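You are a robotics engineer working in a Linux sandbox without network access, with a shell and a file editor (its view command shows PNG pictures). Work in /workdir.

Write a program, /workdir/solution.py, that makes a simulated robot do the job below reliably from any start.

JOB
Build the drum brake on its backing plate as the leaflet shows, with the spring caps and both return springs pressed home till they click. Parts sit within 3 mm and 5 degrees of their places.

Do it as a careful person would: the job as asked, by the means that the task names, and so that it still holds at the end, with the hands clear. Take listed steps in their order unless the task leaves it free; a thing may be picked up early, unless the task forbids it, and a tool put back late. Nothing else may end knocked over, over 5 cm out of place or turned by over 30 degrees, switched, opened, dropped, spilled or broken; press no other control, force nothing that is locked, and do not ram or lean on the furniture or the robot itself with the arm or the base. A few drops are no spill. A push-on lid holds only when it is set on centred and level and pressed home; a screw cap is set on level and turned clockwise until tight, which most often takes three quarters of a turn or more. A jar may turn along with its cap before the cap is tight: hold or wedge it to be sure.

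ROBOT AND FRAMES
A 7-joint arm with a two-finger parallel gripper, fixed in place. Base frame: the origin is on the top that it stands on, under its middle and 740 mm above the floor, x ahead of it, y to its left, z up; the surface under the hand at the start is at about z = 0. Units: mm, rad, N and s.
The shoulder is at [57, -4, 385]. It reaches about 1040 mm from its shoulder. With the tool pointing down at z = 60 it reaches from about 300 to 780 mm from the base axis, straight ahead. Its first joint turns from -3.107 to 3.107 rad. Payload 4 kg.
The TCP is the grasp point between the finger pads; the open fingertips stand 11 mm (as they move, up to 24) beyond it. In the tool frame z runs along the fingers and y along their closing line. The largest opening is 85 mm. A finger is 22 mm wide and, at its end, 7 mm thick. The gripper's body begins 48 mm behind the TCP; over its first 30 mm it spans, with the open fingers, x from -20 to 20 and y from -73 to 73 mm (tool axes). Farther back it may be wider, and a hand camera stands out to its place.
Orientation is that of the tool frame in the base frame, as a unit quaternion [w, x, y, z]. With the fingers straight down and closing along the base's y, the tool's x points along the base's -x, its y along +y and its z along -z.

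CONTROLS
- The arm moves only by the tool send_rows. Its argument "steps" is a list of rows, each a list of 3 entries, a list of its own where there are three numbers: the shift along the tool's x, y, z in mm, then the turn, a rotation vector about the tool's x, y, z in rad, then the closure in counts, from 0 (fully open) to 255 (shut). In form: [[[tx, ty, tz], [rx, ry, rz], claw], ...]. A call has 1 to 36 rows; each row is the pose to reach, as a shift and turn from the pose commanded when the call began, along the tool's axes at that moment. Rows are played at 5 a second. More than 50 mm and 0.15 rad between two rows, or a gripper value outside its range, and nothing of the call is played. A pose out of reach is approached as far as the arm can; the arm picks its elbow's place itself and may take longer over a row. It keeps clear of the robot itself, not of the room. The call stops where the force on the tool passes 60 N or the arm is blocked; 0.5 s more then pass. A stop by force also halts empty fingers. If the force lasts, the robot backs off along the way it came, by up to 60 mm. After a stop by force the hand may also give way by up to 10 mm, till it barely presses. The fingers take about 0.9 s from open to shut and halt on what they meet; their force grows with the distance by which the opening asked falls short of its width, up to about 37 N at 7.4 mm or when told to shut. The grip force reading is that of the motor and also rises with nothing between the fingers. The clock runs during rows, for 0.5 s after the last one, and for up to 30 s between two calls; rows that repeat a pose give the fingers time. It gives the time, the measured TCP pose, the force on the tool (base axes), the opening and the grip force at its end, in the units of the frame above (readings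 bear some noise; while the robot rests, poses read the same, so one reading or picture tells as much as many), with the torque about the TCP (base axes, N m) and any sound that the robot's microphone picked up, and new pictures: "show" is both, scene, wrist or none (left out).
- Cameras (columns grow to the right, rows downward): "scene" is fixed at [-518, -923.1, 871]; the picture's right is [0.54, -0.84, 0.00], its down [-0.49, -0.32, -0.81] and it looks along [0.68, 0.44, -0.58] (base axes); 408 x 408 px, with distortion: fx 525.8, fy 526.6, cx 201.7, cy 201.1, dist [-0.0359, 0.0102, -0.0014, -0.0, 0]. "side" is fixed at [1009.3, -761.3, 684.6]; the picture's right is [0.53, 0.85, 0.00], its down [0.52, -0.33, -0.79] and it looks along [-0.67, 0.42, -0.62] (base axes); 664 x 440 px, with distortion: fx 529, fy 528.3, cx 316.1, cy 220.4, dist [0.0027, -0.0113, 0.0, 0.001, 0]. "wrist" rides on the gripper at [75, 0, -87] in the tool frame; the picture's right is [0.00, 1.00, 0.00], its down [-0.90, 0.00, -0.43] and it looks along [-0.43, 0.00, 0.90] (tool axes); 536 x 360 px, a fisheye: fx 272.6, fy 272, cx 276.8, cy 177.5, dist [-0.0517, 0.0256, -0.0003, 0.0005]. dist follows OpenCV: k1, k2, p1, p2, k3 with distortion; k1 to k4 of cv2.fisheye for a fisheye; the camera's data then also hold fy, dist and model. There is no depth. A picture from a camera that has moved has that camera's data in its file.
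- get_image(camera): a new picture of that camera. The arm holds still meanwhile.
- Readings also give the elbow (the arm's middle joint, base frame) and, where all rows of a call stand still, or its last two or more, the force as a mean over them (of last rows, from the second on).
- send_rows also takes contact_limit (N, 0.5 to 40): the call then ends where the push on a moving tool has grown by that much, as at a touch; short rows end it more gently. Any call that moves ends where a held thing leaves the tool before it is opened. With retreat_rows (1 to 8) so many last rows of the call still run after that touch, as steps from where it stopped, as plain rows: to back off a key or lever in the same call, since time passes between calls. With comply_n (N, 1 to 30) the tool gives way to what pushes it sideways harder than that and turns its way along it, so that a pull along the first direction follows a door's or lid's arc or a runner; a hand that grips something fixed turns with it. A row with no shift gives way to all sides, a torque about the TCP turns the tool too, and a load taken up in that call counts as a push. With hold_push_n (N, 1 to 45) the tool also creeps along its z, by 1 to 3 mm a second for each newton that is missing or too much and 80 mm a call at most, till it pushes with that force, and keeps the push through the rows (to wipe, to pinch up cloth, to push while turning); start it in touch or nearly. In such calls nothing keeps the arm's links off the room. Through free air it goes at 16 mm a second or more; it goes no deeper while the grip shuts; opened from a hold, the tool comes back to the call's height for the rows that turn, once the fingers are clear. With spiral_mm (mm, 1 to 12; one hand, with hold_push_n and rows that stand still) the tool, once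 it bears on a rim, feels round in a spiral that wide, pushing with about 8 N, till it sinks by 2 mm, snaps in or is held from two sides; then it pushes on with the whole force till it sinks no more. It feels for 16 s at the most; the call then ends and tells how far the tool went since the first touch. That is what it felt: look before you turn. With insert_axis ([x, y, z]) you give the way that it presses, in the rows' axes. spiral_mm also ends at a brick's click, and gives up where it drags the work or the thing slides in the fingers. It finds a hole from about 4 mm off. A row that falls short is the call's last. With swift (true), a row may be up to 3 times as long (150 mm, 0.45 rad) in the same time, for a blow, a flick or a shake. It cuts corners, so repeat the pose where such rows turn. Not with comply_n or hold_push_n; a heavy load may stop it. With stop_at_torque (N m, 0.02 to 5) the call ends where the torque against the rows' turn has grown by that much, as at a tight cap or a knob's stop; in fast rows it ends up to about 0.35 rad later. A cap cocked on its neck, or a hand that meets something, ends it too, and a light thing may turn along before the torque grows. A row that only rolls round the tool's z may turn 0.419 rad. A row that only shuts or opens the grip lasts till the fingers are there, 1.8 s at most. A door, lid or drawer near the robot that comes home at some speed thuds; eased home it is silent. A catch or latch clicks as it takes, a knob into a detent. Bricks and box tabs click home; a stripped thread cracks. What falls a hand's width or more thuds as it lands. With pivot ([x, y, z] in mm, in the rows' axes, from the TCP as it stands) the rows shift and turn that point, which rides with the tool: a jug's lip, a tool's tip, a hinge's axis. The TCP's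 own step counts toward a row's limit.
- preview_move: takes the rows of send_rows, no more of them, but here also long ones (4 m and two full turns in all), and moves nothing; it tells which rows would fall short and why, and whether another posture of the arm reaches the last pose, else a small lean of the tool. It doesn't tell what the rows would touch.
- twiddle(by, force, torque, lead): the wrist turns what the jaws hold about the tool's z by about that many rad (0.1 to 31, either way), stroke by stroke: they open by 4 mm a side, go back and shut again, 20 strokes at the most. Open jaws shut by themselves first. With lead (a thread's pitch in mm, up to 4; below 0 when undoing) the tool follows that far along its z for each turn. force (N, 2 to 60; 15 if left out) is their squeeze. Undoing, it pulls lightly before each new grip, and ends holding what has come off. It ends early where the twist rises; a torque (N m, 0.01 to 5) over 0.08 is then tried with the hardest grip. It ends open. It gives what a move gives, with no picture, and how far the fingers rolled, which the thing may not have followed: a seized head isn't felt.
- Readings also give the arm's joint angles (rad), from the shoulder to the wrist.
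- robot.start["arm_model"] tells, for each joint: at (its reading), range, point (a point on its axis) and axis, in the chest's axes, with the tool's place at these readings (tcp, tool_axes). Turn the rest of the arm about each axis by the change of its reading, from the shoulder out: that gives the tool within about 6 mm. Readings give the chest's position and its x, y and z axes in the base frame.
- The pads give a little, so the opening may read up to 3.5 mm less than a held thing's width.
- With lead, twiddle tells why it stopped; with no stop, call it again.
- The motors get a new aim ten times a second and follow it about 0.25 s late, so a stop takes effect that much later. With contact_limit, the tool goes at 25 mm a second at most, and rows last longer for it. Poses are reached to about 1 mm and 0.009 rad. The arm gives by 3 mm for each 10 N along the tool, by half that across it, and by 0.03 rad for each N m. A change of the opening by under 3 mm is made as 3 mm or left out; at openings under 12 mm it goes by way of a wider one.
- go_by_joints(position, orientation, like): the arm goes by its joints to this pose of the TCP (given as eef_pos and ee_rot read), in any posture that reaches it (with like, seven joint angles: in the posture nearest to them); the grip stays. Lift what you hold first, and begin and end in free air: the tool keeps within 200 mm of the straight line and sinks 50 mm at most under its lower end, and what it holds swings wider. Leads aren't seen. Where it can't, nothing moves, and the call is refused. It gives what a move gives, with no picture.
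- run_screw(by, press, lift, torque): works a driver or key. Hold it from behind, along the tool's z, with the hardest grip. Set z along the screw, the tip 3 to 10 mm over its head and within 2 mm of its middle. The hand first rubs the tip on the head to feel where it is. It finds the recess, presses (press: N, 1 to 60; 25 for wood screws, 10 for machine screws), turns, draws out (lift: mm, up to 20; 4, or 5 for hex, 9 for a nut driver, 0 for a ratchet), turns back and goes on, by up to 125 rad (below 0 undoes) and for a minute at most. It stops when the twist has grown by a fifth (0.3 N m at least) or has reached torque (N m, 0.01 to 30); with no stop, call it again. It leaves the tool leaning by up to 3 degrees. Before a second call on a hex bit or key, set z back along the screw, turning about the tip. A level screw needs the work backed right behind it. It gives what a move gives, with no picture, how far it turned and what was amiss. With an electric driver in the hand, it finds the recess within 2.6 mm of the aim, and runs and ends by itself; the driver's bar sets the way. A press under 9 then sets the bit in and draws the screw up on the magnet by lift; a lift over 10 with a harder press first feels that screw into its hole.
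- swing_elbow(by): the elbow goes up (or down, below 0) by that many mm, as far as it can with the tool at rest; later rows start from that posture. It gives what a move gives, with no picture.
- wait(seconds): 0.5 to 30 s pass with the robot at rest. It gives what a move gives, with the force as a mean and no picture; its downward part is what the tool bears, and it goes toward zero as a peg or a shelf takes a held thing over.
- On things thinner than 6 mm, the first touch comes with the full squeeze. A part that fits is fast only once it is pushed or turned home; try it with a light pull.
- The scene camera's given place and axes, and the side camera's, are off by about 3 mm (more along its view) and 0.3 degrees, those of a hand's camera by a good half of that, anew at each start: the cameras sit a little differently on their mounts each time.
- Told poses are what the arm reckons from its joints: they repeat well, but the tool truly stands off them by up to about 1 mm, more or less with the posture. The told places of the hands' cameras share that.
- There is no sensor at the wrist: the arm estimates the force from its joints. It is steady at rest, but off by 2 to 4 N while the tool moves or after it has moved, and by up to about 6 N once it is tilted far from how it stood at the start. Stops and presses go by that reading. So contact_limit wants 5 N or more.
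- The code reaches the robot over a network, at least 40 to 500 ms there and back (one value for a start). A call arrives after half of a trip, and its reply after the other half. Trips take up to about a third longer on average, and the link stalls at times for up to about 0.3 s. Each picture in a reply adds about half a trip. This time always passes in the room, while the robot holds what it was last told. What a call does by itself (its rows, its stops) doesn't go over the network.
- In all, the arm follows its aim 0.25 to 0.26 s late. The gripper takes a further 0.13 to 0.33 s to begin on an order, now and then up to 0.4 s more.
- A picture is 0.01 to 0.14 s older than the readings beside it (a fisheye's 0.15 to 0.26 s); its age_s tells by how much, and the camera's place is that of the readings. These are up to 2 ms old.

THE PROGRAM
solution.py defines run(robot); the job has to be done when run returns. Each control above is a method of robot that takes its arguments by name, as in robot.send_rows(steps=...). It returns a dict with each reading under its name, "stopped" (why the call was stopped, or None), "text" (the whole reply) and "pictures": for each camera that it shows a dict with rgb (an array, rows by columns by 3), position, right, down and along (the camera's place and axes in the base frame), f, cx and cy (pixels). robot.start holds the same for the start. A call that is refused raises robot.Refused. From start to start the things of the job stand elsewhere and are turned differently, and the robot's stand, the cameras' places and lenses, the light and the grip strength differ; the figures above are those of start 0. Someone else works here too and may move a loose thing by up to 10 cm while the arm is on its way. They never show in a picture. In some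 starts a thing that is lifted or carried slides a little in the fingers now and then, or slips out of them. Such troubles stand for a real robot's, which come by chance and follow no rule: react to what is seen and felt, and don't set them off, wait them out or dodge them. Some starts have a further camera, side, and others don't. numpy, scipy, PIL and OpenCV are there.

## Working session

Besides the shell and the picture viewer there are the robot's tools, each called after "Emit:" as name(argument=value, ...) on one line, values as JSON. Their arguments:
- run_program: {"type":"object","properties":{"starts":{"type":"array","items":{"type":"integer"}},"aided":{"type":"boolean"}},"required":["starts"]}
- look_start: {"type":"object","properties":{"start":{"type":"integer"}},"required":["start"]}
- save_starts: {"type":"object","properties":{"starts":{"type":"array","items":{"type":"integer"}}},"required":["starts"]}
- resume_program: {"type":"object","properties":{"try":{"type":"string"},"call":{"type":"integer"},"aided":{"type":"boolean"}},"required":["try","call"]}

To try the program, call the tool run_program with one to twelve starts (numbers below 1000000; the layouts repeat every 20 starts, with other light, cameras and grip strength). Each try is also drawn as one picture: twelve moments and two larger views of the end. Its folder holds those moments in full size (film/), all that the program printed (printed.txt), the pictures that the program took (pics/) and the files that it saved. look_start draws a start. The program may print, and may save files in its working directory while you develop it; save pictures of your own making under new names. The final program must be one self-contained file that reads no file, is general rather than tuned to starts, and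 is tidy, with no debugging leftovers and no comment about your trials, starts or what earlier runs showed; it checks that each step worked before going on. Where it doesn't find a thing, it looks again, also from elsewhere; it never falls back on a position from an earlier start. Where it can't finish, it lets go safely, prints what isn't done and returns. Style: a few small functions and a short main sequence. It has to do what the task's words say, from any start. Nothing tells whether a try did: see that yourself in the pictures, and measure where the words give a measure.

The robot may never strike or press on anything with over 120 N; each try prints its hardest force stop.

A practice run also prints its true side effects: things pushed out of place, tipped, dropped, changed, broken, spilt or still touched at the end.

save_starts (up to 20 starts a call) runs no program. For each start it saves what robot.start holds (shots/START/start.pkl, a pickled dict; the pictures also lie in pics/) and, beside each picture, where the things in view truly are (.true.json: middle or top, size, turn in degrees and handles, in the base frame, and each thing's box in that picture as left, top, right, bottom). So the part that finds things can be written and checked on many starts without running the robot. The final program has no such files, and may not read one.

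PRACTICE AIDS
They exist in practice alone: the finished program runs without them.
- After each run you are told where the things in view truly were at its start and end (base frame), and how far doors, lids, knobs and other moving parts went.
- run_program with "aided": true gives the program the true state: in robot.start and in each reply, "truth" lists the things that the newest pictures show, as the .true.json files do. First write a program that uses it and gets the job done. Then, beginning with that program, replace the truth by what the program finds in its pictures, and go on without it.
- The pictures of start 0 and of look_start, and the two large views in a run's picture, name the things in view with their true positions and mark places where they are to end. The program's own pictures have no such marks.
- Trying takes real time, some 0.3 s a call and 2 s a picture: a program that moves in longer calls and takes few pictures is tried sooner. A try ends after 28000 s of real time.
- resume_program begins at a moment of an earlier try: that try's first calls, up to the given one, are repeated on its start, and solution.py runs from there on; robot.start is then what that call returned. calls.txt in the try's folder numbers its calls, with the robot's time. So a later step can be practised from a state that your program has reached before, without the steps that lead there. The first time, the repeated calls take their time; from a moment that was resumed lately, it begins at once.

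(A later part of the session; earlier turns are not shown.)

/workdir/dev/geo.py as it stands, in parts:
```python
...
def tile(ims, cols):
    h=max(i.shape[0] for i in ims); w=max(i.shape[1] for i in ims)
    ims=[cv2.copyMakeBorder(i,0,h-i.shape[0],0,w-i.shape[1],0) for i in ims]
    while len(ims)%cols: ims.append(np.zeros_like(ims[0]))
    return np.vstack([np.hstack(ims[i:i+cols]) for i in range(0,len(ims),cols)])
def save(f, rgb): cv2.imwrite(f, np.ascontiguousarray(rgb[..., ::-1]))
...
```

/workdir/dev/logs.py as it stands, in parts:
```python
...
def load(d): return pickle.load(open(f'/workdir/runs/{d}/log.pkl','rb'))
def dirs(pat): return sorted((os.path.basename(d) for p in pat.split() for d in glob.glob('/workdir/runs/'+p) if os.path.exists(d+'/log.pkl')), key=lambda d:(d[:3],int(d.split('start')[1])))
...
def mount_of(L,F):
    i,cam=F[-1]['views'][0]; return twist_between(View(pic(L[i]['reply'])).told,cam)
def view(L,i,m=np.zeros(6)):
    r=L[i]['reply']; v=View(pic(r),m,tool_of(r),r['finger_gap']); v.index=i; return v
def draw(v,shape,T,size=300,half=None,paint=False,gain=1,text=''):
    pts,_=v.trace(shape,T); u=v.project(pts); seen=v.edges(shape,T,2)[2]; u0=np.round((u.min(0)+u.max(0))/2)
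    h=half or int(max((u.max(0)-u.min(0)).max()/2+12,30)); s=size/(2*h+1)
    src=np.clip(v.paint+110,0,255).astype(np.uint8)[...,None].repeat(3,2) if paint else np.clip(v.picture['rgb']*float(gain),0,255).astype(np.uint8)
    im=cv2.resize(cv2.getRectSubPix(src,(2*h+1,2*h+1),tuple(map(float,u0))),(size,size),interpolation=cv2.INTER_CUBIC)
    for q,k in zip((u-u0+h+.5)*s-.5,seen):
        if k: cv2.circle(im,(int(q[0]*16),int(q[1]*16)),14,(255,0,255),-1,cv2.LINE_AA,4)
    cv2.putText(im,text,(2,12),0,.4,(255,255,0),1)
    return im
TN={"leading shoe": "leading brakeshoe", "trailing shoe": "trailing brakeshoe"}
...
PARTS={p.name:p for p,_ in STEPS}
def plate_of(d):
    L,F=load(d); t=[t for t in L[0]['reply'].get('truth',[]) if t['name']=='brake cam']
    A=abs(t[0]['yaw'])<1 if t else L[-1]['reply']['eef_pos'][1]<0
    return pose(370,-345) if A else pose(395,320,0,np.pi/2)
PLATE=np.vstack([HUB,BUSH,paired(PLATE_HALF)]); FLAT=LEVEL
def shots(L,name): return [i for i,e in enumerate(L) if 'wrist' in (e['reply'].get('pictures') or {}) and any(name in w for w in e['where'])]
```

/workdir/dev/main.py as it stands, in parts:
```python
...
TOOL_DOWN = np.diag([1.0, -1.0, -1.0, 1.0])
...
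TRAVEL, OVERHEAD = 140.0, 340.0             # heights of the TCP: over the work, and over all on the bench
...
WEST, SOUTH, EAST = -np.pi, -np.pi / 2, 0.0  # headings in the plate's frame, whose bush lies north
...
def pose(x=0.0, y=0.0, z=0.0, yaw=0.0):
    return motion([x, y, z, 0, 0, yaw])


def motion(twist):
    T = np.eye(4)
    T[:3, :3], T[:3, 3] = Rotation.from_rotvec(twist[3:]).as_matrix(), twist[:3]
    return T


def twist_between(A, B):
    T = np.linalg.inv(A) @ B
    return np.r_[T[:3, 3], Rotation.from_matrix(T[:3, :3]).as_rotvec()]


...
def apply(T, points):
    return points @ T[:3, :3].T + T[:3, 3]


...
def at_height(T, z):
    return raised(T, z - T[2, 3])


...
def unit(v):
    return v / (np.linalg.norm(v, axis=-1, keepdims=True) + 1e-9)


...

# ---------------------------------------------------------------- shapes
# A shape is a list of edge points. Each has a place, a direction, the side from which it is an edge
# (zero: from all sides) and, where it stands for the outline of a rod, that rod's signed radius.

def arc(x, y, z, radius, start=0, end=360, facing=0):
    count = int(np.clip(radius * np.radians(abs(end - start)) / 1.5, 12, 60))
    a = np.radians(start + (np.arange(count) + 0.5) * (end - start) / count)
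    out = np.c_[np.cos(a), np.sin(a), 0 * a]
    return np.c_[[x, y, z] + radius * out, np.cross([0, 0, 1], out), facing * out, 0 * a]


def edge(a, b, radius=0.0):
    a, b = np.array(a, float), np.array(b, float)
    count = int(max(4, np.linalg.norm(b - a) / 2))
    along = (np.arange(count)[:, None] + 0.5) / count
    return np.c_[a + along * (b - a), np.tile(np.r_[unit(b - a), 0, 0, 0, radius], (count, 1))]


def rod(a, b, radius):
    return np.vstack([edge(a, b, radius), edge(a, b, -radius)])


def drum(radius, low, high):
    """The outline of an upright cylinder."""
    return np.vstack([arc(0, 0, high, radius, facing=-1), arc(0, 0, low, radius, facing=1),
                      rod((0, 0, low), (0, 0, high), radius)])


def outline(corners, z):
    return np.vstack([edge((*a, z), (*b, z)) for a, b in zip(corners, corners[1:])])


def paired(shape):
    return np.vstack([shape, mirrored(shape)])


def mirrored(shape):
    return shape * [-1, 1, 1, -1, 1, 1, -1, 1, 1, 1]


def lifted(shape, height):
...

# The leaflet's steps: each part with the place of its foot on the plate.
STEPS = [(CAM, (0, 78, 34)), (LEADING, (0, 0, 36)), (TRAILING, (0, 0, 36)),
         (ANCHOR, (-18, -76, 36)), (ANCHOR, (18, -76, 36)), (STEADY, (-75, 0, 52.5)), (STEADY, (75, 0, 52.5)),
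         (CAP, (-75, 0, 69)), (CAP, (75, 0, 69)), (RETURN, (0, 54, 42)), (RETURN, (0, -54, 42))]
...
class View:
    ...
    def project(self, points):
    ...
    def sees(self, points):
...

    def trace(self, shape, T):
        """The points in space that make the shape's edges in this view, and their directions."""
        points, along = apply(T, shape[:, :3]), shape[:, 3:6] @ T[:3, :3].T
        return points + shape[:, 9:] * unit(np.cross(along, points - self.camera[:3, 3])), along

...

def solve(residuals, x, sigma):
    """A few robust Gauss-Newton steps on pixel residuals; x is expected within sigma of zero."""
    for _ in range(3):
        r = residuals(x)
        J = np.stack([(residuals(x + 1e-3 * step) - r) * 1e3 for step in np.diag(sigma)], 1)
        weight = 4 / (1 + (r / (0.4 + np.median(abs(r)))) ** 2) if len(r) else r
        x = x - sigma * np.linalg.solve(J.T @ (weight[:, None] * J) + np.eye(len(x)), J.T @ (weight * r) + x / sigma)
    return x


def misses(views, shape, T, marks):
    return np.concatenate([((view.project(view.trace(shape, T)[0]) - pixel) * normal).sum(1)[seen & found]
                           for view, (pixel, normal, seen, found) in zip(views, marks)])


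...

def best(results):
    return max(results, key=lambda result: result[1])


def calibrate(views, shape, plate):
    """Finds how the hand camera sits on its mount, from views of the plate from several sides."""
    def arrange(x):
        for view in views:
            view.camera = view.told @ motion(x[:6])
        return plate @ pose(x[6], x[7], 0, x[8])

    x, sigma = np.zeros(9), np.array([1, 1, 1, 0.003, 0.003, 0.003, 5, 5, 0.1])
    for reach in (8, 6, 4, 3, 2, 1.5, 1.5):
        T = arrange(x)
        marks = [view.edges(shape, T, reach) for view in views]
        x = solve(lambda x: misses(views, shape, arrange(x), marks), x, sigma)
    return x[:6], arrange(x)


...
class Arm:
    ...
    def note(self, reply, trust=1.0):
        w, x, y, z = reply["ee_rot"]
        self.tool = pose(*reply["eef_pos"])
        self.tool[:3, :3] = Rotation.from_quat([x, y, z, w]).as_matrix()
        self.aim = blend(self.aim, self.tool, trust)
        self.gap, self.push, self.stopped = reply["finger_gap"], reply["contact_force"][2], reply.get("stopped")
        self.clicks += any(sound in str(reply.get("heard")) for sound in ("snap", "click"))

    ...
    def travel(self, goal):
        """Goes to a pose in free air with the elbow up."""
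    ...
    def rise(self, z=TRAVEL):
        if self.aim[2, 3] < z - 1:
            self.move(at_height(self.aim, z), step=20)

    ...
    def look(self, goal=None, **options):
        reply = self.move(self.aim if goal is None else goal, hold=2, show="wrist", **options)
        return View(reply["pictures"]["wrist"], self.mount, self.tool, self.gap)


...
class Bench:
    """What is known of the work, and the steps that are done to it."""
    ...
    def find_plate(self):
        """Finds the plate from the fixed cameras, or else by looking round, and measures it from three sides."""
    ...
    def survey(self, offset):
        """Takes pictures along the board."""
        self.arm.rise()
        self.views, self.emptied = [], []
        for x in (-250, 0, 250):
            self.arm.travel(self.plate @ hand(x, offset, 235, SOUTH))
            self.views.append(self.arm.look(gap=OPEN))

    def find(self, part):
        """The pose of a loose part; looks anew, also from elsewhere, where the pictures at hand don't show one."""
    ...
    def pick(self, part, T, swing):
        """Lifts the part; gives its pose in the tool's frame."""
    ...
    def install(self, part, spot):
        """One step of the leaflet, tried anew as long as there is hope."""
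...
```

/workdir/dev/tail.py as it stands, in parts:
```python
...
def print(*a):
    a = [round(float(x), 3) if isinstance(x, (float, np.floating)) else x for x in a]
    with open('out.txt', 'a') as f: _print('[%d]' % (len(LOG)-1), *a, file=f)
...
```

View /workdir/pics/a1.png

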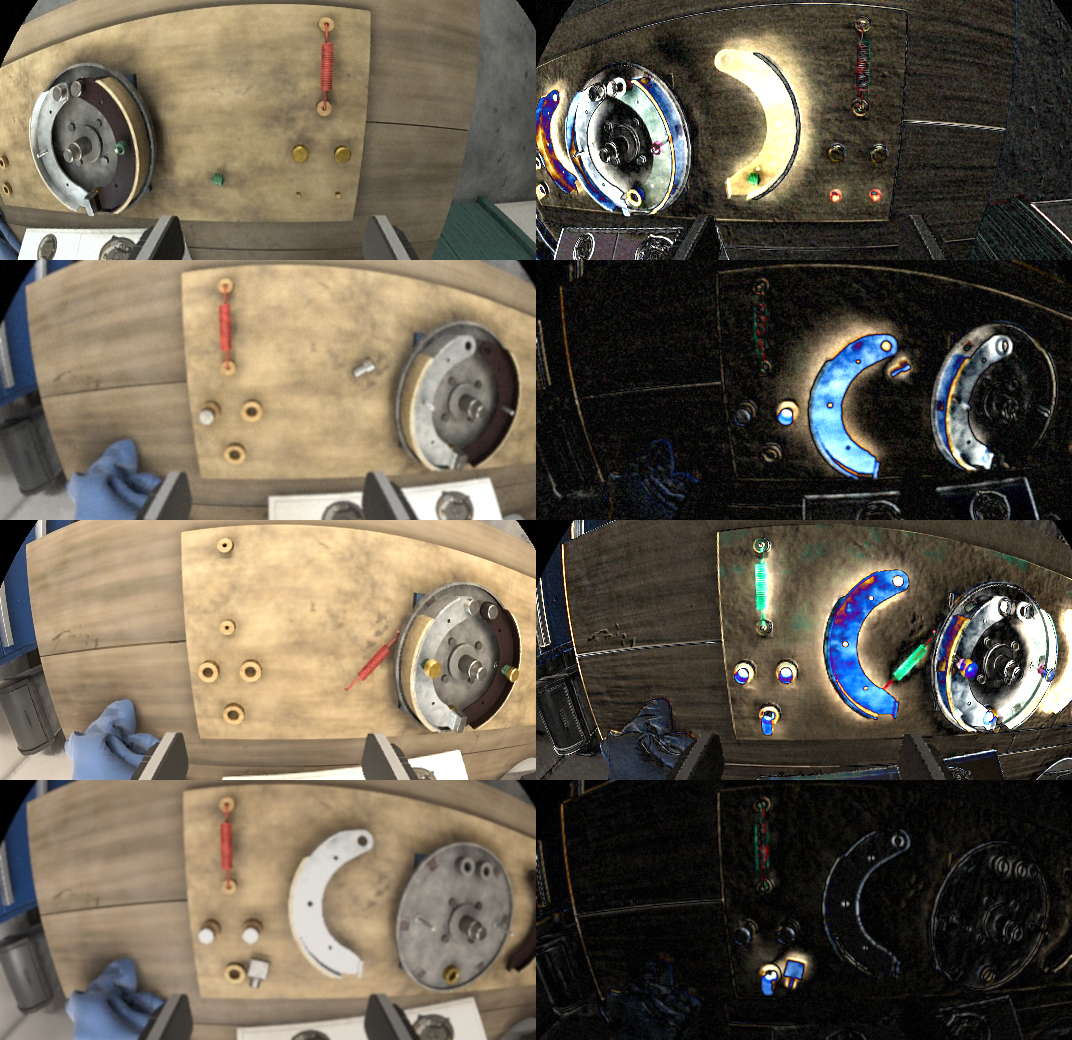

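```bash
cd /workdir/dev; cat > x1.py <<'EOF'

def drop(bench, part, spot, share):
    arm = bench.arm
    T = bench.find(part); held = bench.pick(part, T, np.eye(4))
    goal = at_height(bench.plate @ pose(*spot) @ np.linalg.inv(held), TRAVEL)
    twist = twist_between(arm.aim, goal); count = int(np.ceil(max(np.linalg.norm(twist[:3]) / 40, np.linalg.norm(twist[3:]) / 0.14)))
    rows = [[(twist[:3] * k / count).tolist(), (twist[3:] * k / count).tolist(), 255 if k <= share * count else 0] for k in range(1, count + 1)]
    before = list(arm.robot.get_image(camera='wrist').get('truth', []))
    arm.note(arm.robot.send_rows(steps=rows + [rows[-1][:2] + [0]] * 3)); arm.claw = 0
    after = arm.robot.get_image(camera='wrist')['truth']
    name = {"leading shoe": "leading brakeshoe", "trailing shoe": "trailing brakeshoe"}.get(part.name, part.name)
    a = [t for t in before if t['name'] == name]; b = [t for t in after if t['name'] == name]
    t = max(zip(a, b), key=lambda p: np.linalg.norm(np.subtract(p[0]['centre'], p[1]['centre'])))[1]
    c = apply(np.linalg.inv(bench.plate), np.array(t['centre']))
    print('DROP', part.name, share, c, t['yaw'], t['tilt'], t['foot_top_z'])
    if abs(c[0]) < 400 and -200 < c[1] < 130:
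        for heading in (SOUTH, EAST if c[0] < 0 else WEST):
            z = 150 if part.turns == 1 else 105 if np.hypot(*c[:2]) < 190 else 75
            goal = bench.plate @ pose(c[0], c[1], z, heading) @ pose(-15) @ TOOL_DOWN
            arm.travel(at_height(goal, 150)); arm.look(goal); arm.rise()
    bench.emptied.append(pose(*t['centre']))

def _run(robot):
    bench = Bench(robot); bench.find_plate(); bench.sits = lambda *a: True
    rng = np.random.default_rng(int(abs(robot.start['eef_pos'][0] + robot.start['pictures']['wrist']['rgb'].mean()) * 1000))
    try:
        drop(bench, *STEPS[0], rng.uniform(.1, .9))
        for k in (1, 2): bench.install(*STEPS[k])
        for k in range(3, 11): drop(bench, *STEPS[k], rng.uniform(.1, .7))
    except Trouble as e: print(e)
    bench.survey(-10)
    for k in (2, 1):
        part = STEPS[k][0]; bench.find = lambda p: bench.plate @ pose(0, 0, 36)
        try: drop(bench, part, (np.sign(part.grip[0]) * 138, -10, 36), rng.uniform(.2, .9))
        except Trouble as e: print(e); bench.arm.rise()
    bench.survey(-10)
EOF
cd ..; cat dev/main.py dev/tail.py dev/x1.py > solution.py
```

```text
(no output)
```

Emit:
run_program(starts=[2,8,10,15], aided=true)

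```text
start 2: the program ran to its end; ended at 379 s after 152 calls; force stops 0; side effects: none; picture: runs/011_start2/film.png
truly, at the start (base frame, mm): brake cam middle [310.0, 625.0, 30.0], turned 90.0 degrees; leading brakeshoe middle [402.0, 129.0, 27.0], turned 90.0 degrees; anchor pin middle [370.0, 600.0, 26.0], turned 90.0 degrees; steady spring middle [310.0, 40.0, 20.0], turned 90.0 degrees; trailing brakeshoe middle [403.0, 511.0, 27.0], turned 90.0 degrees; anchor pin middle [370.0, 652.0, 26.0], turned 90.0 degrees; steady spring middle [310.0, -12.0, 20.0], turned 90.0 degrees; spring cap middle [367.0, 40.0, 17.0], turned 90.0 degrees; return spring middle [472.0, 15.0, 25.0], turned 180.0 degrees; spring cap middle [367.0, -12.0, 17.0], turned 90.0 degrees; return spring middle [472.0, 625.0, 25.0], turned 180.0 degrees; brake leaflet middle [133.0, 370.0, 133.0], turned 86.0 degrees; backing plate middle [395.0, 320.0, 47.0], turned 90.0 degrees; brake board middle [405.0, 320.0, 12.0], turned 90.0 degrees; blue shorts middle [205.0, 824.0, 33.0], its own corners (two of the hem, then the upper outer ends) [[213.0, 877.0, 1.0], [96.0, 871.0, 1.0], [82.0, 763.0, 3.0], [231.0, 736.0, 3.0]], the middle of its top edge [127.0, 808.0, 1.0], 18% lying open
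truly, at the end (base frame, mm): brake cam middle [297.0, 431.0, 22.0], turned -34.0 degrees; leading brakeshoe middle [400.0, 160.0, 29.0], turned 91.0 degrees; anchor pin middle [377.0, 363.0, 43.0], turned 150.0 degrees; steady spring middle [358.0, 154.0, 20.0], turned 90.0 degrees; trailing brakeshoe middle [392.0, 373.0, 51.0], turned 90.0 degrees; anchor pin middle [431.0, 508.0, 26.0], turned -16.0 degrees; steady spring middle [390.0, 287.0, 42.0], turned -166.0 degrees; spring cap middle [367.0, 40.0, 17.0], turned 90.0 degrees; return spring middle [472.0, 15.0, 25.0], turned 180.0 degrees; spring cap middle [319.0, 18.0, 17.0], turned 91.0 degrees; return spring middle [472.0, 625.0, 25.0], turned 180.0 degrees; backing plate middle [395.0, 320.0, 47.0], turned 90.0 degrees; brake board middle [405.0, 320.0, 12.0], turned 90.0 degrees; brake leaflet middle [133.0, 370.0, 133.0], turned 86.0 degrees; blue shorts middle [205.0, 824.0, 33.0], its own corners (two of the hem, then the upper outer ends) [[213.0, 877.0, 1.0], [96.0, 871.0, 1.0], [82.0, 763.0, 3.0], [231.0, 736.0, 3.0]], the middle of its top edge [127.0, 808.0, 1.0], 18% lying open

start 8: the program ran to its end; ended at 516 s after 210 calls; force stops 0; side effects: db return on the floor; picture: runs/011_start8/film.png
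truly, at the start (base frame, mm): brake cam middle [310.0, 625.0, 30.0], turned 90.0 degrees; leading brakeshoe middle [402.0, 129.0, 27.0], turned 90.0 degrees; anchor pin middle [370.0, 600.0, 26.0], turned 90.0 degrees; steady spring middle [310.0, 40.0, 20.0], turned 90.0 degrees; trailing brakeshoe middle [403.0, 511.0, 27.0], turned 90.0 degrees; anchor pin middle [370.0, 652.0, 26.0], turned 90.0 degrees; steady spring middle [310.0, -12.0, 20.0], turned 90.0 degrees; spring cap middle [367.0, 40.0, 17.0], turned 90.0 degrees; return spring middle [472.0, 15.0, 25.0], turned 180.0 degrees; spring cap middle [367.0, -12.0, 17.0], turned 90.0 degrees; return spring middle [472.0, 625.0, 25.0], turned 180.0 degrees; backing plate middle [395.0, 320.0, 47.0], turned 90.0 degrees; brake board middle [405.0, 320.0, 12.0], turned 90.0 degrees
truly, at the end (base frame, mm): brake cam middle [244.0, 547.0, 14.0], turned 29.0 degrees; leading brakeshoe middle [397.0, 182.0, 32.0], turned 88.0 degrees; anchor pin middle [431.0, 322.0, 43.0], turned -85.0 degrees; steady spring middle [340.0, 144.0, 19.0], turned 5.0 degrees; trailing brakeshoe middle [402.0, 421.0, 42.0], turned 67.0 degrees; anchor pin middle [437.0, 428.0, 27.0], turned -34.0 degrees; steady spring middle [426.0, 58.0, 19.0], turned 55.0 degrees; spring cap middle [381.0, 188.0, 17.0], turned 90.0 degrees; return spring middle [1023.0, -67.0, -735.0], turned -46.0 degrees; spring cap middle [384.0, 150.0, 17.0], turned 89.0 degrees; return spring middle [455.0, 485.0, 17.0], turned 138.0 degrees; backing plate middle [395.0, 320.0, 47.0], turned 90.0 degrees; brake board middle [405.0, 320.0, 12.0], turned 90.0 degrees; brake leaflet middle [129.0, 385.0, 133.0], turned 87.0 degrees; blue shorts middle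 [205.0, 824.0, 33.0], its own corners (two of the hem, then the upper outer ends) [[213.0, 877.0, 1.0], [96.0, 871.0, 1.0], [82.0, 763.0, 3.0], [231.0, 736.0, 3.0]], the middle of its top edge [127.0, 808.0, 1.0], 18% lying open

start 10: the program ran to its end; ended at 527 s after 207 calls; force stops 0; side effects: none; picture: runs/011_start10/film.png
truly, at the start (base frame, mm): brake cam middle [675.0, -260.0, 30.0], turned 0.0 degrees; leading brakeshoe middle [179.0, -352.0, 27.0], turned 0.0 degrees; anchor pin middle [650.0, -320.0, 26.0], turned 0.0 degrees; steady spring middle [90.0, -260.0, 20.0], turned 0.0 degrees; trailing brakeshoe middle [560.0, -353.0, 27.0], turned 0.0 degrees; anchor pin middle [702.0, -320.0, 26.0], turned 0.0 degrees; steady spring middle [38.0, -260.0, 20.0], turned 0.0 degrees; spring cap middle [90.0, -317.0, 17.0], turned 0.0 degrees; return spring middle [65.0, -422.0, 25.0], turned 90.0 degrees; spring cap middle [38.0, -317.0, 17.0], turned 0.0 degrees; return spring middle [675.0, -422.0, 25.0], turned 90.0 degrees; backing plate middle [370.0, -345.0, 47.0], turned 0.0 degrees; brake board middle [370.0, -355.0, 12.0], turned 0.0 degrees
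truly, at the end (base frame, mm): brake cam middle [388.0, -252.0, 47.0], turned -140.0 degrees; leading brakeshoe middle [245.0, -349.0, 35.0], turned 1.0 degrees; anchor pin middle [517.0, -357.0, 21.0], turned 35.0 degrees; steady spring middle [222.0, -323.0, 41.0], turned 8.0 degrees; trailing brakeshoe middle [423.0, -342.0, 56.0], turned 1.0 degrees; anchor pin middle [513.0, -383.0, 26.0], turned 0.0 degrees; steady spring middle [237.0, -324.0, 20.0], turned -1.0 degrees; spring cap middle [220.0, -341.0, 37.0], turned 152.0 degrees; return spring middle [167.0, -408.0, 17.0], turned 78.0 degrees; spring cap middle [224.0, -337.0, 17.0], turned 0.0 degrees; return spring middle [458.0, -427.0, 17.0], turned 84.0 degrees; backing plate middle [370.0, -345.0, 47.0], turned 0.0 degrees; brake board middle [370.0, -355.0, 12.0], turned 0.0 degrees; brake leaflet middle [439.0, -71.0, 133.0], turned 7.0 degrees; blue shorts middle [874.0, -155.0, 33.0], its own corners (two of the hem, then the upper outer ends) [[926.0, -164.0, 1.0], [921.0, -46.0, 1.0], [813.0, -32.0, 3.0], [786.0, -181.0, 3.0]], the middle of its top edge [858.0, -77.0, 1.0], 18% lying open

start 15: the program ran to its end; ended at 537 s after 218 calls; force stops 0; side effects: none; picture: runs/011_start15/film.png
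truly, at the start (base frame, mm): brake cam middle [675.0, -260.0, 30.0], turned 0.0 degrees; leading brakeshoe middle [179.0, -352.0, 27.0], turned 0.0 degrees; anchor pin middle [650.0, -320.0, 26.0], turned 0.0 degrees; steady spring middle [90.0, -260.0, 20.0], turned 0.0 degrees; trailing brakeshoe middle [560.0, -353.0, 27.0], turned 0.0 degrees; anchor pin middle [702.0, -320.0, 26.0], turned 0.0 degrees; steady spring middle [38.0, -260.0, 20.0], turned 0.0 degrees; spring cap middle [90.0, -317.0, 17.0], turned 0.0 degrees; return spring middle [65.0, -422.0, 25.0], turned 90.0 degrees; spring cap middle [38.0, -317.0, 17.0], turned 0.0 degrees; return spring middle [675.0, -422.0, 25.0], turned 90.0 degrees; brake leaflet middle [484.0, -92.0, 133.0], turned -2.0 degrees; backing plate middle [370.0, -345.0, 47.0], turned 0.0 degrees; brake board middle [370.0, -355.0, 12.0], turned 0.0 degrees
truly, at the end (base frame, mm): brake cam middle [456.0, -254.0, 25.0], turned 61.0 degrees; leading brakeshoe middle [222.0, -345.0, 36.0], turned 0.0 degrees; anchor pin middle [561.0, -461.0, 21.0], turned -135.0 degrees; steady spring middle [154.0, -301.0, 19.0], turned -4.0 degrees; trailing brakeshoe middle [488.0, -334.0, 41.0], turned -13.0 degrees; anchor pin middle [625.0, -343.0, 26.0], turned 1.0 degrees; steady spring middle [290.0, -378.0, 41.0], turned 24.0 degrees; spring cap middle [324.0, -314.0, 39.0], turned 20.0 degrees; return spring middle [192.0, -405.0, 18.0], turned 65.0 degrees; spring cap middle [114.0, -325.0, 17.0], turned 0.0 degrees; return spring middle [508.0, -388.0, 24.0], turned -156.0 degrees; backing plate middle [370.0, -345.0, 47.0], turned 0.0 degrees; brake leaflet middle [484.0, -92.0, 133.0], turned -2.0 degrees; brake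 board middle [370.0, -355.0, 12.0], turned 0.0 degrees; blue shorts middle [874.0, -155.0, 33.0], its own corners (two of the hem, then the upper outer ends) [[926.0, -164.0, 1.0], [921.0, -46.0, 1.0], [813.0, -32.0, 3.0], [786.0, -181.0, 3.0]], the middle of its top edge [858.0, -77.0, 1.0], 18% lying open
```

```bash
cd /workdir/dev; grep -h -E "DROP|Stopped|not " ../runs/011*/out.txt | cut -c1-120 | sort -k3,3 -s; python - <<'EOF'
from logs import *
import re
ims={}
for d in dirs('011*'):
    L,F=load(d); m=mount_of(L,F); P=plate_of(d)
    for line in open(f'/workdir/runs/{d}/out.txt'):
        g=re.match(r'\[(\d+)\] DROP (\w+ \w+) \S+ \[(.*?)\] (\S+) (\S+)',line)
        if not g: continue
        i=int(g[1]); c=apply(P,np.array(g[3].split(),float))
        ks=[k for k in shots(L,'drop') if i<k<i+8 and L[k]['call']=='send_rows' and 'look' in L[k]['where'][1]][:2]
        for k in ks:
            v=view(L,k,m); u=v.project(c); h=70 if 'return' in g[2] else 140 if 'shoe' in g[2] else 32
            im=cv2.resize(cv2.getRectSubPix(v.picture['rgb'],(2*h,2*h),tuple(map(float,u))),(180,180),interpolation=cv2.INTER_CUBIC)
            cv2.putText(im,f'{d[9:]}:{k} t{g[5]}',(2,12),0,.4,(255,255,0),1); ims.setdefault(g[2],[]).append(im)
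geo.save('/workdir/pics/a0.png',geo.tile(ims['brake cam']+ims['anchor pin']+ims['steady spring'][:10]+ims['spring cap'][:8],7))
geo.save('/workdir/pics/a1.png',geo.tile(ims['return spring']+ims['leading shoe']+ims['trailing shoe'],7))
EOF
```

```text
[66] DROP anchor pin 0.311 [147.06 -11.69  21.  ] 35.0 77 [6.0, 35.0]
[81] DROP anchor pin 0.526 [143.09 -37.7   26.  ] 0.0 0 [12.0, 40.0]
[65] DROP anchor pin 0.197 [255.75   1.66  26.  ] 1.0 0 [12.0, 40.0]
[80] DROP anchor pin 0.506 [ 191.52 -116.21   21.  ] -135.0 77 [4.0, 37.0]
[65] DROP anchor pin 0.413 [44.57 17.87 43.  ] 166.0 77 [26.0, 59.0]
[80] DROP anchor pin 0.174 [188.61 -36.02  26.  ] -16.0 180 [12.0, 40.0]
[60] DROP anchor pin 0.668 [  2.74 -68.85  60.  ] 56.0 80 [47.0, 74.0]
[75] DROP anchor pin 0.516 [138.64 -39.4   26.  ] 91.0 0 [12.0, 40.0]
[24] DROP brake cam 0.896 [18.94 93.16 47.  ] -140.0 90 [34.0, 60.0]
[24] DROP brake cam 0.613 [104.91  81.97  30.  ] -1.0 0 [12.0, 49.0]
[24] DROP brake cam 0.658 [111.51  97.92  22.  ] -34.0 104 [7.0, 37.0]
[25] DROP brake cam 0.338 [227.  151.9  14. ] 29.0 124 [-5.0, 34.0]
[121] the fingers did not get round it
[131] the fingers did not get round it
[196] DROP leading shoe 0.463 [-124.95   -4.     35.  ] 1.0 10 [11.0, 59.0]
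[207] DROP leading shoe 0.476 [-147.25    0.47   36.  ] 0.0 7 [8.0, 65.0]
[141] DROP leading shoe 0.749 [-159.41   -5.28   29.  ] 91.0 2 [11.0, 47.0]
[199] DROP leading shoe 0.415 [-137.49   -2.31   32.  ] 88.0 12 [4.0, 60.0]
[156] DROP return spring 0.101 [-202.88  -63.09   17.  ] 78.0 79 [9.0, 26.0]
[172] DROP return spring 0.62 [ 88.14 -81.76  17.  ] 84.0 79 [9.0, 26.0]
[157] DROP return spring 0.209 [-176.37  -59.47   17.  ] 65.0 79 [9.0, 26.0]
[173] DROP return spring 0.649 [136.67 -39.1   24.  ] -156.0 175 [11.0, 37.0]
[150] DROP return spring 0.187 [-195.33  -48.51   24.  ] 161.0 169 [11.0, 37.0]
[165] DROP return spring 0.405 [165.7  -59.31  17.  ] 138.0 79 [9.0, 26.0]
[126] DROP spring cap 0.581 [-145.96    7.98   17.  ] 0.0 0 [12.0, 22.0]
[141] DROP spring cap 0.393 [-93.97  13.04  71.  ] 0.0 0 [66.0, 76.0]
[127] DROP spring cap 0.278 [-255.21   20.68   17.  ] 0.0 0 [12.0, 22.0]
[142] DROP spring cap 0.599 [-45.19  31.27  39.  ] 20.0 0 [34.0, 44.0]
[120] DROP spring cap 0.51 [-169.53   10.58   17.  ] 89.0 0 [12.0, 22.0]
[135] DROP spring cap 0.272 [-131.54   13.71   17.  ] 90.0 0 [12.0, 22.0]
[96] DROP steady spring 0.584 [-132.98   20.99   20.  ] -1.0 0 [12.0, 28.0]
[111] DROP steady spring 0.592 [-55.99  31.08  61.  ] 0.0 0 [53.0, 69.0]
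[96] DROP steady spring 0.295 [-215.16   44.6    19.  ] -4.0 90 [12.0, 27.0]
[112] DROP steady spring 0.607 [-79.31 -31.67  41.  ] 24.0 90 [31.0, 52.0]
[96] DROP steady spring 0.404 [-165.44   36.72   20.  ] 89.0 0 [12.0, 28.0]
[112] DROP steady spring 0.598 [-32.42   4.82  42.  ] -166.0 180 [34.0, 50.0]
[90] DROP steady spring 0.216 [-218.51    4.42   19.  ] 99.0 90 [10.0, 29.0]
[105] DROP steady spring 0.273 [-175.68   55.56   19.  ] -177.0 90 [12.0, 27.0]
[194] DROP trailing shoe 0.487 [118.77  10.94  41.  ] -13.0 14 [3.0, 78.0]
[186] DROP trailing shoe 0.235 [101.53  -5.52  42.  ] 67.0 17 [2.0, 83.0]
```

View /workdir/pics/a0.png

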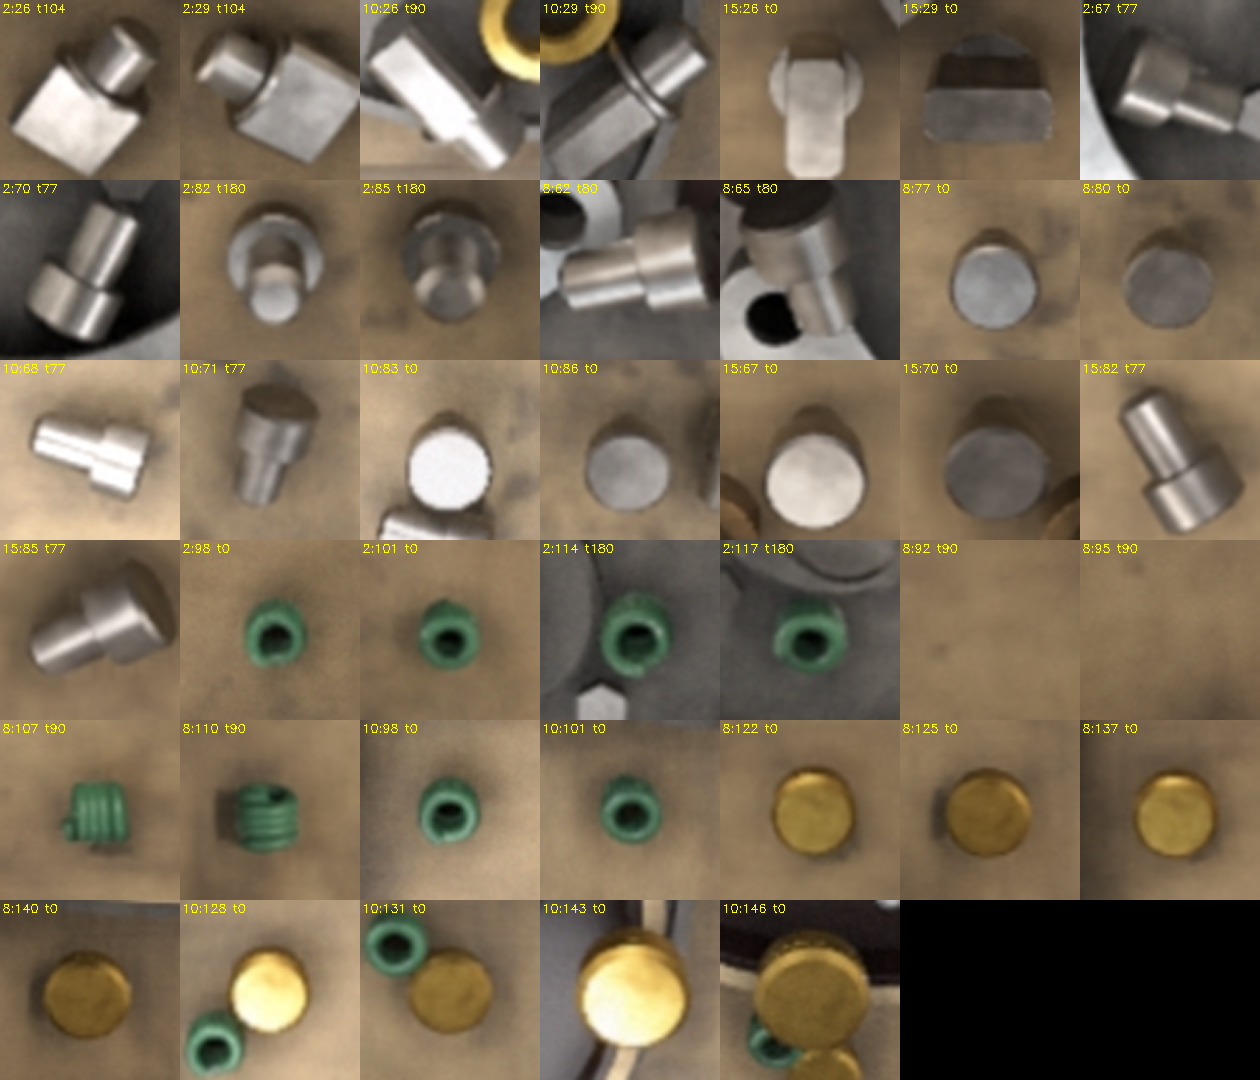

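View /workdir/pics/a1.png

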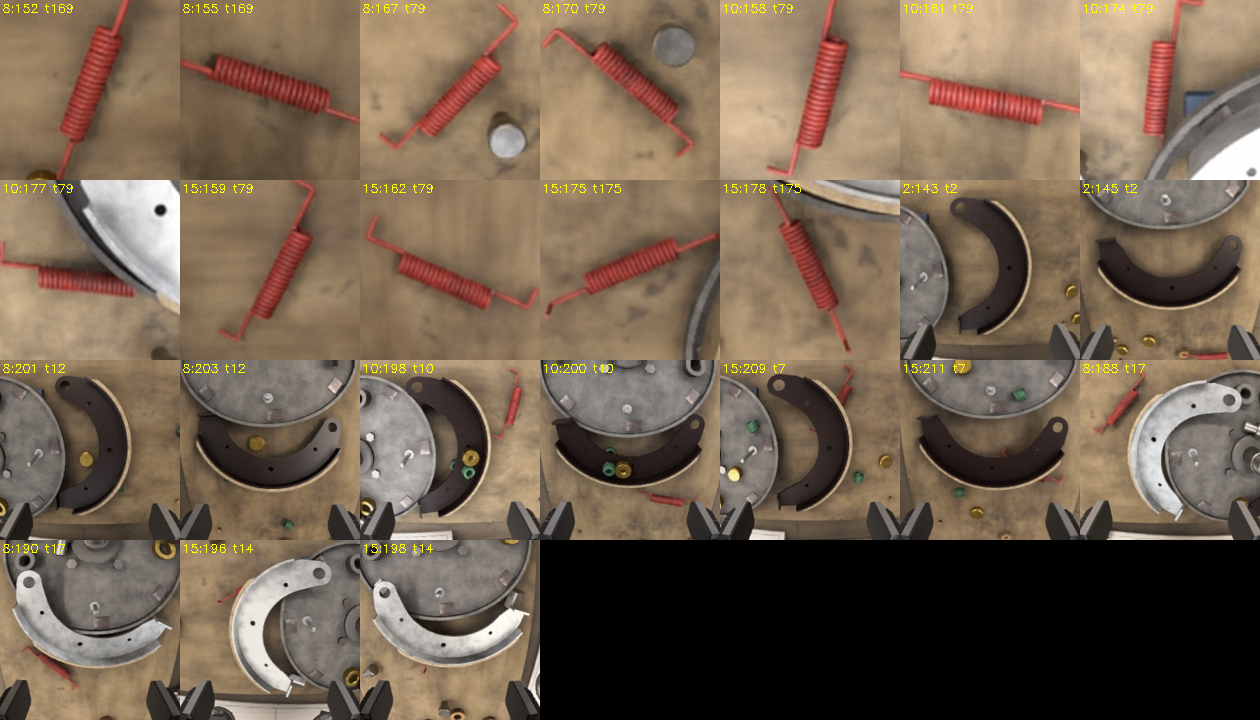

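```bash
cd /workdir/dev; cp main.py main_v1.py; python - <<'EOF'
s=open('main.py').read()
a=s.index('# ---------------------------------------------------------------- shapes'); b=s.index('# The leaflet\'s steps')
s=s[:a]+'''# ---------------------------------------------------------------- shapes
# A shape is an array of edge points, each a place and a direction, or a list of convex solids, each its corners.

def arc(x, y, z, radius, start=0, end=360):
    count = int(np.clip(radius * np.radians(abs(end - start)) / 1.5, 12, 60))
    a = np.radians(start + (np.arange(count) + 0.5) * (end - start) / count)
    out = np.c_[np.cos(a), np.sin(a), 0 * a]
    return np.c_[[x, y, z] + radius * out, np.cross([0, 0, 1], out)]


def outline(corners, z):
    corners, edges = np.c_[corners, np.full(len(corners), z)], []
    for a, b in zip(corners, corners[1:]):
        count = int(max(4, np.linalg.norm(b - a) / 2))
        edges.append(np.c_[a + (np.arange(count)[:, None] + 0.5) / count * (b - a), np.tile(unit(b - a), (count, 1))])
    return np.vstack(edges)


def mirrored(points):
    return points * np.resize([-1, 1, 1], points.shape[1])


def lifted(points, height):
    return points + height * np.eye(points.shape[1])[2]


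def disc(radius, z):
    return arc(0, 0, z, radius)[:, :3]


def drum(radius, low, high, bevel=0.0):
    rings = (radius - bevel, low), (radius, low + bevel), (radius, high - bevel), (radius - bevel, high)
    return np.vstack([disc(*ring) for ring in rings])


def rod(radius, start, end, z):
    """A cylinder along x."""
    return lifted(drum(radius, start, end, radius / 5)[:, ::-1], z)


def shoe_shape(lining):
    """A right-hand shoe about the centre of its arc."""
    web = 16.5
    return np.vstack([arc(18, -76, web, 6.3), arc(18, -76, web, 13, 120, 270), arc(75, 0, web, 3),
                      arc(48, 54, web, 2.3), arc(48, -54, web, 2.3), arc(0, 0, web, 62, -48, 48),
                      outline([(39, -48.2), (13, -63.9)], web), outline([(39, 48.2), (26, 56), (12, 65)], web),
                      outline([(12, 90), (24, 90)], web), arc(0, 0, 29, 100, *lining)])


SHOE_FACE = np.vstack([arc(0, 0, 16.5, 62, 55, -55), arc(18, -76, 16.5, 13, 110, 280), arc(0, 0, 16.5, 93, -65, 73),
                       outline([(10, 90), (10, 64)], 16.5)])[:, :3]
CAM_TOP = [(x * a, y * a) for a in (1, -1) for x, y in ((3.5, -13), (6, -10.5), (6, 10.5), (3.5, 13))]
CAM_FACE = np.c_[CAM_TOP, np.full(8, 37)]
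COIL_FACE = np.array([(-27, -6, 17.7), (27, -6, 17.7), (27, 6, 17.7), (-27, 6, 17.7)])
CAM_BODY = [np.vstack([CAM_FACE, lifted(CAM_FACE, -22)]), drum(11, 13, 15), drum(7.6, 0, 13, 1)]
PIN_BODY = [drum(9.5, 17, 28, 0.5), drum(5.7, 0, 17, 0.8)]
STEADY_BODY = [drum(7.4, 0.5, 15.5, 1.5)]
CAP_BODY = [drum(10, 0, 10, 1)]
HOOK = [rod(1.3, 26, 49, 12.3), drum(1.3, 0, 13) + [48, 0, 0]]
RETURN_BODY = [rod(6.2, -27.5, 27.5, 17.7), *HOOK, *map(mirrored, HOOK)]
PLATE_FACE = disc(106, 36)
HUB = np.vstack([arc(0, 0, 82, 7.5), arc(0, 0, 42, 24)])
PLATE_ROUND = np.vstack([HUB, arc(0, 0, 40, 108), arc(0, 0, 40, 104.4)])
BUSH = np.vstack([arc(0, 78, 47, 13), arc(0, 78, 47, 8.2)])
PLATE_HALF = np.vstack([arc(0, 0, 40, 104.4, -90, 90), arc(0, 0, 40, 108, -90, 90), arc(18, -76, 49.5, 11.8),
                        arc(18, -76, 48.3, 6.3), arc(75, 0, 36.3, 5.6)])


@dataclass(eq=False)
class Part:
    name: str
    shape: object          # what shows of it when it stands
    body: object           # what shows of it when it lies
    face: np.ndarray       # the polygon that is looked for from above
    colour: str
    turns: int             # how many ways round it looks the same, 0 if it is round
    width: float           # between the fingers
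    grip: tuple            # x and y of the TCP, z of the fingertips and heading, in the part's frame
    rest: float            # z of its foot on the board
    entry: float           # how far it is lowered from its first possible touch to its seat
    clicks: bool = False
    height: float = 0.0

    def fit(self, views, T, sigma, reaches=(5, 3, 2, 1.5)):
        yaws = (0, -0.06, 0.06, -0.12, 0.12) if self.turns == 1 else (0,)
        return best(fit(views, self.shape, T @ pose(yaw=yaw), sigma, reaches, self.colour in ("red", "green"))
                    for yaw in yaws)


CAM = Part("brake cam", outline(CAM_TOP + CAM_TOP[:1], 37), CAM_BODY, CAM_FACE, "steel", 2, 12, (0, 0, 17, SOUTH), 12, 14)
LEADING = Part("leading shoe", mirrored(shoe_shape((-55, 55))), None, mirrored(SHOE_FACE), "dark", 1, 39, (-81, 0, 7, SOUTH), 12, 36)
TRAILING = Part("trailing shoe", shoe_shape((-32, 60)), None, SHOE_FACE, "steel", 1, 39, (81, 0, 7, SOUTH), 12, 36)
ANCHOR = Part("anchor pin", arc(0, 0, 27, 9.5), PIN_BODY, disc(9, 28), "steel", 0, 19, (0, 0, 18.5, EAST), 12, 17)
STEADY = Part("steady spring", STEADY_BODY, STEADY_BODY, disc(7, 10), "green", 0, 15, (0, 0, 3, EAST), 12, 23)
CAP = Part("spring cap", CAP_BODY, CAP_BODY, disc(9.5, 8), "gold", 0, 20, (0, 0, 1.5, EAST), 12, 8, True, 10)
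RETURN = Part("return spring", RETURN_BODY, RETURN_BODY, COIL_FACE, "red", 2, 54, (0, 0, 15, SOUTH), 13, 11, True, 24)

'''+s[b:]
a=s.index('    def trace(self'); b=s.index('def solve(')
s=s[:a]+'''    def contour(self, solids, T):
        """The edge points that make the outline of convex solids in this view."""
        pixels = [self.project(apply(T, solid)).astype(np.float32) for solid in solids]
        hulls = [cv2.convexHull(p, returnPoints=False)[:, 0] for p in pixels]
        edges = []
        for solid, p, hull in zip(solids, pixels, hulls):
            loop = np.r_[hull, hull[0]]
            run = np.r_[0, np.cumsum(np.linalg.norm(np.diff(p[loop], axis=0), axis=1) + 1e-6)]
            k, share = np.divmod(np.interp(np.arange(1, run[-1], 2.5), run, np.arange(len(loop))), 1)
            a, b = solid[loop[k.astype(int)]], solid[loop[k.astype(int) + 1]]
            points = a + share[:, None] * (b - a)
            others = [q[h] for q, h in zip(pixels, hulls) if h is not hull]
            free = [all(cv2.pointPolygonTest(other, pixel, True) < -1 for other in others)
                    for pixel in self.project(apply(T, points)).tolist()]
            edges.append(np.c_[points, unit(b - a)][free])
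        return np.vstack(edges)

    def edges(self, shape, T, reach, painted=False):
        """Looks for an edge across each point of a shape. Gives the points that have one, with its pixel and
        normal, and how many points are in sight."""
        shape = self.contour(shape, T) if isinstance(shape, list) else shape
        pixel = self.project(apply(T, shape[:, :3]))
        tangent = unit(self.project(apply(T, shape[:, :3] + 0.1 * shape[:, 3:])) - pixel)
        normal = tangent[:, ::-1] * [-1, 1]
        steps = np.arange(-reach - 1, reach + 1.01, 0.25)
        line = pixel[:, None] + steps[:, None] * normal[:, None]
        image = self.paint if painted else self.image
        profile = sum(cv2.remap(image, (line + k * tangent[:, None]).astype(np.float32), None, cv2.INTER_CUBIC)
                      for k in (-1, 0, 1)) / 3
        slope = 4 * np.linalg.norm(gaussian_filter1d(np.atleast_3d(profile), 2, axis=1, order=1), axis=2)
        before, middle, after = slope[:, 3:-5], slope[:, 4:-4], slope[:, 5:-3]
        peaks = middle * (middle >= before) * (middle >= after)
        top = np.arange(len(shape)), (peaks * np.exp(-0.5 * (steps[4:-4] / reach) ** 2)).argmax(1)
        shift = steps[4:-4][top[1]] + np.clip((before - after) / (before + after - 2 * middle - 1e-6), -1, 1)[top] / 8
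        seen = self.sees(apply(T, shape[:, :3]))
        found = seen & (peaks[top] > 5)
        return shape[found, :3], (pixel + shift[:, None] * normal)[found], normal[found], max(seen.sum(), 0.4 * len(seen))


'''+s[b:]
a=s.index('def misses('); b=s.index('def best(')
s=s[:a]+'''def misses(views, T, marks):
    return np.concatenate([((view.project(apply(T, points)) - pixel) * normal).sum(1)
                           for view, (points, pixel, normal, _) in zip(views, marks)])


def fit(views, shape, T, sigma, reaches=(5, 3, 2, 1.5), painted=False):
    """Moves a shape onto the pictures' edges. Gives its pose and the share of its edges that agree."""
    x, sigma = np.zeros(6), np.maximum(sigma, 1e-4)
    for reach in reaches:
        marks = [view.edges(shape, T @ motion(x), reach, painted) for view in views]
        x = solve(lambda x: misses(views, T @ motion(x), marks), x, sigma)
    agreeing = (abs(misses(views, T @ motion(x), marks)) < (1.2 if painted else 0.7)).sum()
    return T @ motion(x), agreeing / sum(mark[3] for mark in marks)


'''+s[b:]
s=s.replace("misses(views, shape, arrange(x), marks)","misses(views, arrange(x), marks)")
open('main.py','w').write(s)
s=open('logs.py').read()
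s=s.replace("pts,_=v.trace(shape,T); u=v.project(pts); seen=v.edges(shape,T,2)[2];","pts=apply(T,(v.contour(shape,T) if isinstance(shape,list) else shape)[:,:3]); u=v.project(pts); seen=v.sees(pts);")
s=s.replace("paired(PLATE_HALF)","PLATE_HALF,mirrored(PLATE_HALF)")
s+='''
import re
def drops(pat):
    for d in dirs(pat):
        L,F=load(d); m=mount_of(L,F); P=plate_of(d)
        for line in open(f'/workdir/runs/{d}/out.txt'):
            g=re.match(r'\\[(\\d+)\\] DROP (\\w+ \\w+) \\S+ \\[(.*?)\\] (\\S+) (\\S+)',line)
            if not g: continue
            i=int(g[1]); c=apply(P,np.array(g[3].split(),float))
            ks=[k for k in shots(L,'drop') if i<k<i+8 and L[k]['call']=='send_rows' and 'look' in L[k]['where'][1]][:2]
            if len(ks)==2:
                t=min((t for t in L[ks[1]]['reply']['truth'] if t['name']==TN.get(g[2],g[2])),key=lambda t:np.linalg.norm(t['centre']-c))
                if np.linalg.norm(t['centre']-c)<10: yield f'{d[9:]}:{ks[0]}',PARTS[g[2]],[view(L,k,m) for k in ks],t
'''
open('logs.py','w').write(s)
EOF
cat > t7.py <<'EOF'
from logs import *
import time
LIES={'brake cam':[(0,0),(0,104),(90,0),(180,0)],'anchor pin':[(0,0),(77,0),(180,0)],'steady spring':[(0,0),(90,0)],'spring cap':[(0,0)],'return spring':[(79,0),(125,0),(170,0)]}
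MID={'brake cam':18.5,'anchor pin':14,'steady spring':8,'spring cap':5,'return spring':12}
ims=[]; rng=np.random.default_rng(0); res=[]
for tag,p,vs,t in drops('011*'):
    if p.body is None: continue
    t0=time.time(); c=np.array(t['centre']); mid=MID[p.name]; body=[lifted(s,-mid) for s in p.body]; out=[]
    for lie in LIES[p.name]:
        R=motion([0,0,0,*np.radians(lie),0]); yaws=[0] if not p.turns and lie[0]%180==0 else np.arange(0,6.28,.35)
        out.append(best(fit(vs,body,pose(*c,y)@R,np.array([3,3,3,.1,.1,.1]),(6,4,2,1.5),p.colour in('red','green')) for y in yaws))
    T,s=best(out); res.append((tag,p.name,T@pose(z=-mid),t))
    print(tag,p.name,t['tilt'],'->',round(np.degrees(np.arccos(T[2,2]))),T[:3,3]-c,[round(float(o[1]),2) for o in out],round(time.time()-t0,1))
    ims.append(draw(vs[0],body,T,200,text=tag))
geo.save('/workdir/pics/a0.png',geo.tile(ims,7)); pickle.dump(res,open('drops.pkl','wb'))
EOF
python t7.py
```

```text
2:26 brake cam 104 -> 106 [-0.48  0.02 -1.86] [0.64, 0.68, 0.4, 0.47] 5.2
2:67 anchor pin 77 -> 78 [-0.64 -0.52 -0.7 ] [0.39, 0.57, 0.35] 1.2
2:82 anchor pin 180 -> 176 [ 0.48 -0.4  -0.17] [0.18, 0.34, 0.65] 1.5
2:98 steady spring 0 -> 7 [-0.28 -0.73  0.25] [0.97, 0.63] 1.0
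2:114 steady spring 180 -> 8 [-0.37 -0.58  0.69] [0.86, 0.7] 1.0
8:62 anchor pin 80 -> 79 [ 0.51 -0.3   0.21] [0.33, 0.59, 0.26] 1.6
8:77 anchor pin 0 -> 1 [-0.   -0.01 -0.03] [0.79, 0.38, 0.57] 1.2
8:107 steady spring 90 -> 3 [-0.52 -1.23  0.92] [0.88, 0.78] 0.8
8:122 spring cap 0 -> 2 [ 0.01 -0.46 -0.61] [0.78] 0.0
8:137 spring cap 0 -> 16 [-0.24 -0.9  -0.24] [0.78] 0.0
8:152 return spring 169 -> 171 [-0.1  -0.34 -1.16] [0.62, 0.92, 0.92] 4.3
8:167 return spring 79 -> 79 [0.44 0.   0.41] [0.95, 0.87, 0.61] 4.2
10:26 brake cam 90 -> 92 [ 0.18 -0.06 -0.73] [0.38, 0.36, 0.65, 0.39] 4.8
10:68 anchor pin 77 -> 71 [ 0.46  0.09 -0.96] [0.43, 0.72, 0.28] 1.0
10:83 anchor pin 0 -> 2 [ 0.31 -0.14  1.11] [0.81, 0.38, 0.58] 1.1
10:98 steady spring 0 -> 9 [0.27 0.16 0.31] [0.97, 0.66] 0.9
10:113 steady spring 0 -> 9 [-0.45  0.09 -0.3 ] [0.87, 0.69] 1.0
10:128 spring cap 0 -> 5 [-0.33  0.02 -0.84] [0.79] 0.0
10:143 spring cap 0 -> 3 [-0.31 -0.22 -0.77] [0.85] 0.1
10:158 return spring 79 -> 90 [-0.04 -0.05 -0.05] [0.93, 0.93, 0.38] 4.6
10:174 return spring 79 -> 75 [ 0.82 -0.06 -1.35] [0.71, 0.71, 0.31] 4.1
15:26 brake cam 0 -> 0 [-0.4  -0.24  0.85] [0.82, 0.31, 0.3, 0.43] 4.7
15:67 anchor pin 0 -> 1 [-0.12  0.74 -0.96] [0.68, 0.29, 0.42] 1.1
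15:82 anchor pin 77 -> 70 [ 0.51  1.18 -0.24] [0.34, 0.6, 0.25] 1.2
15:98 steady spring 90 -> 97 [-1.3   0.23  1.76] [0.65, 0.82] 0.9
15:114 steady spring 90 -> 95 [-0.92  0.99  0.46] [0.06, 0.07] 0.8
15:129 spring cap 0 -> 12 [-0.64  0.63 -2.15] [0.84] 0.1
15:144 spring cap 0 -> 6 [ 0.14 -0.17 -0.55] [0.78] 0.1
15:159 return spring 79 -> 89 [-0.78  0.13 -0.86] [0.96, 0.94, 0.27] 3.7
15:175 return spring 175 -> 176 [ 0.03  0.1  -0.32] [0.49, 0.93, 0.92] 3.5
```

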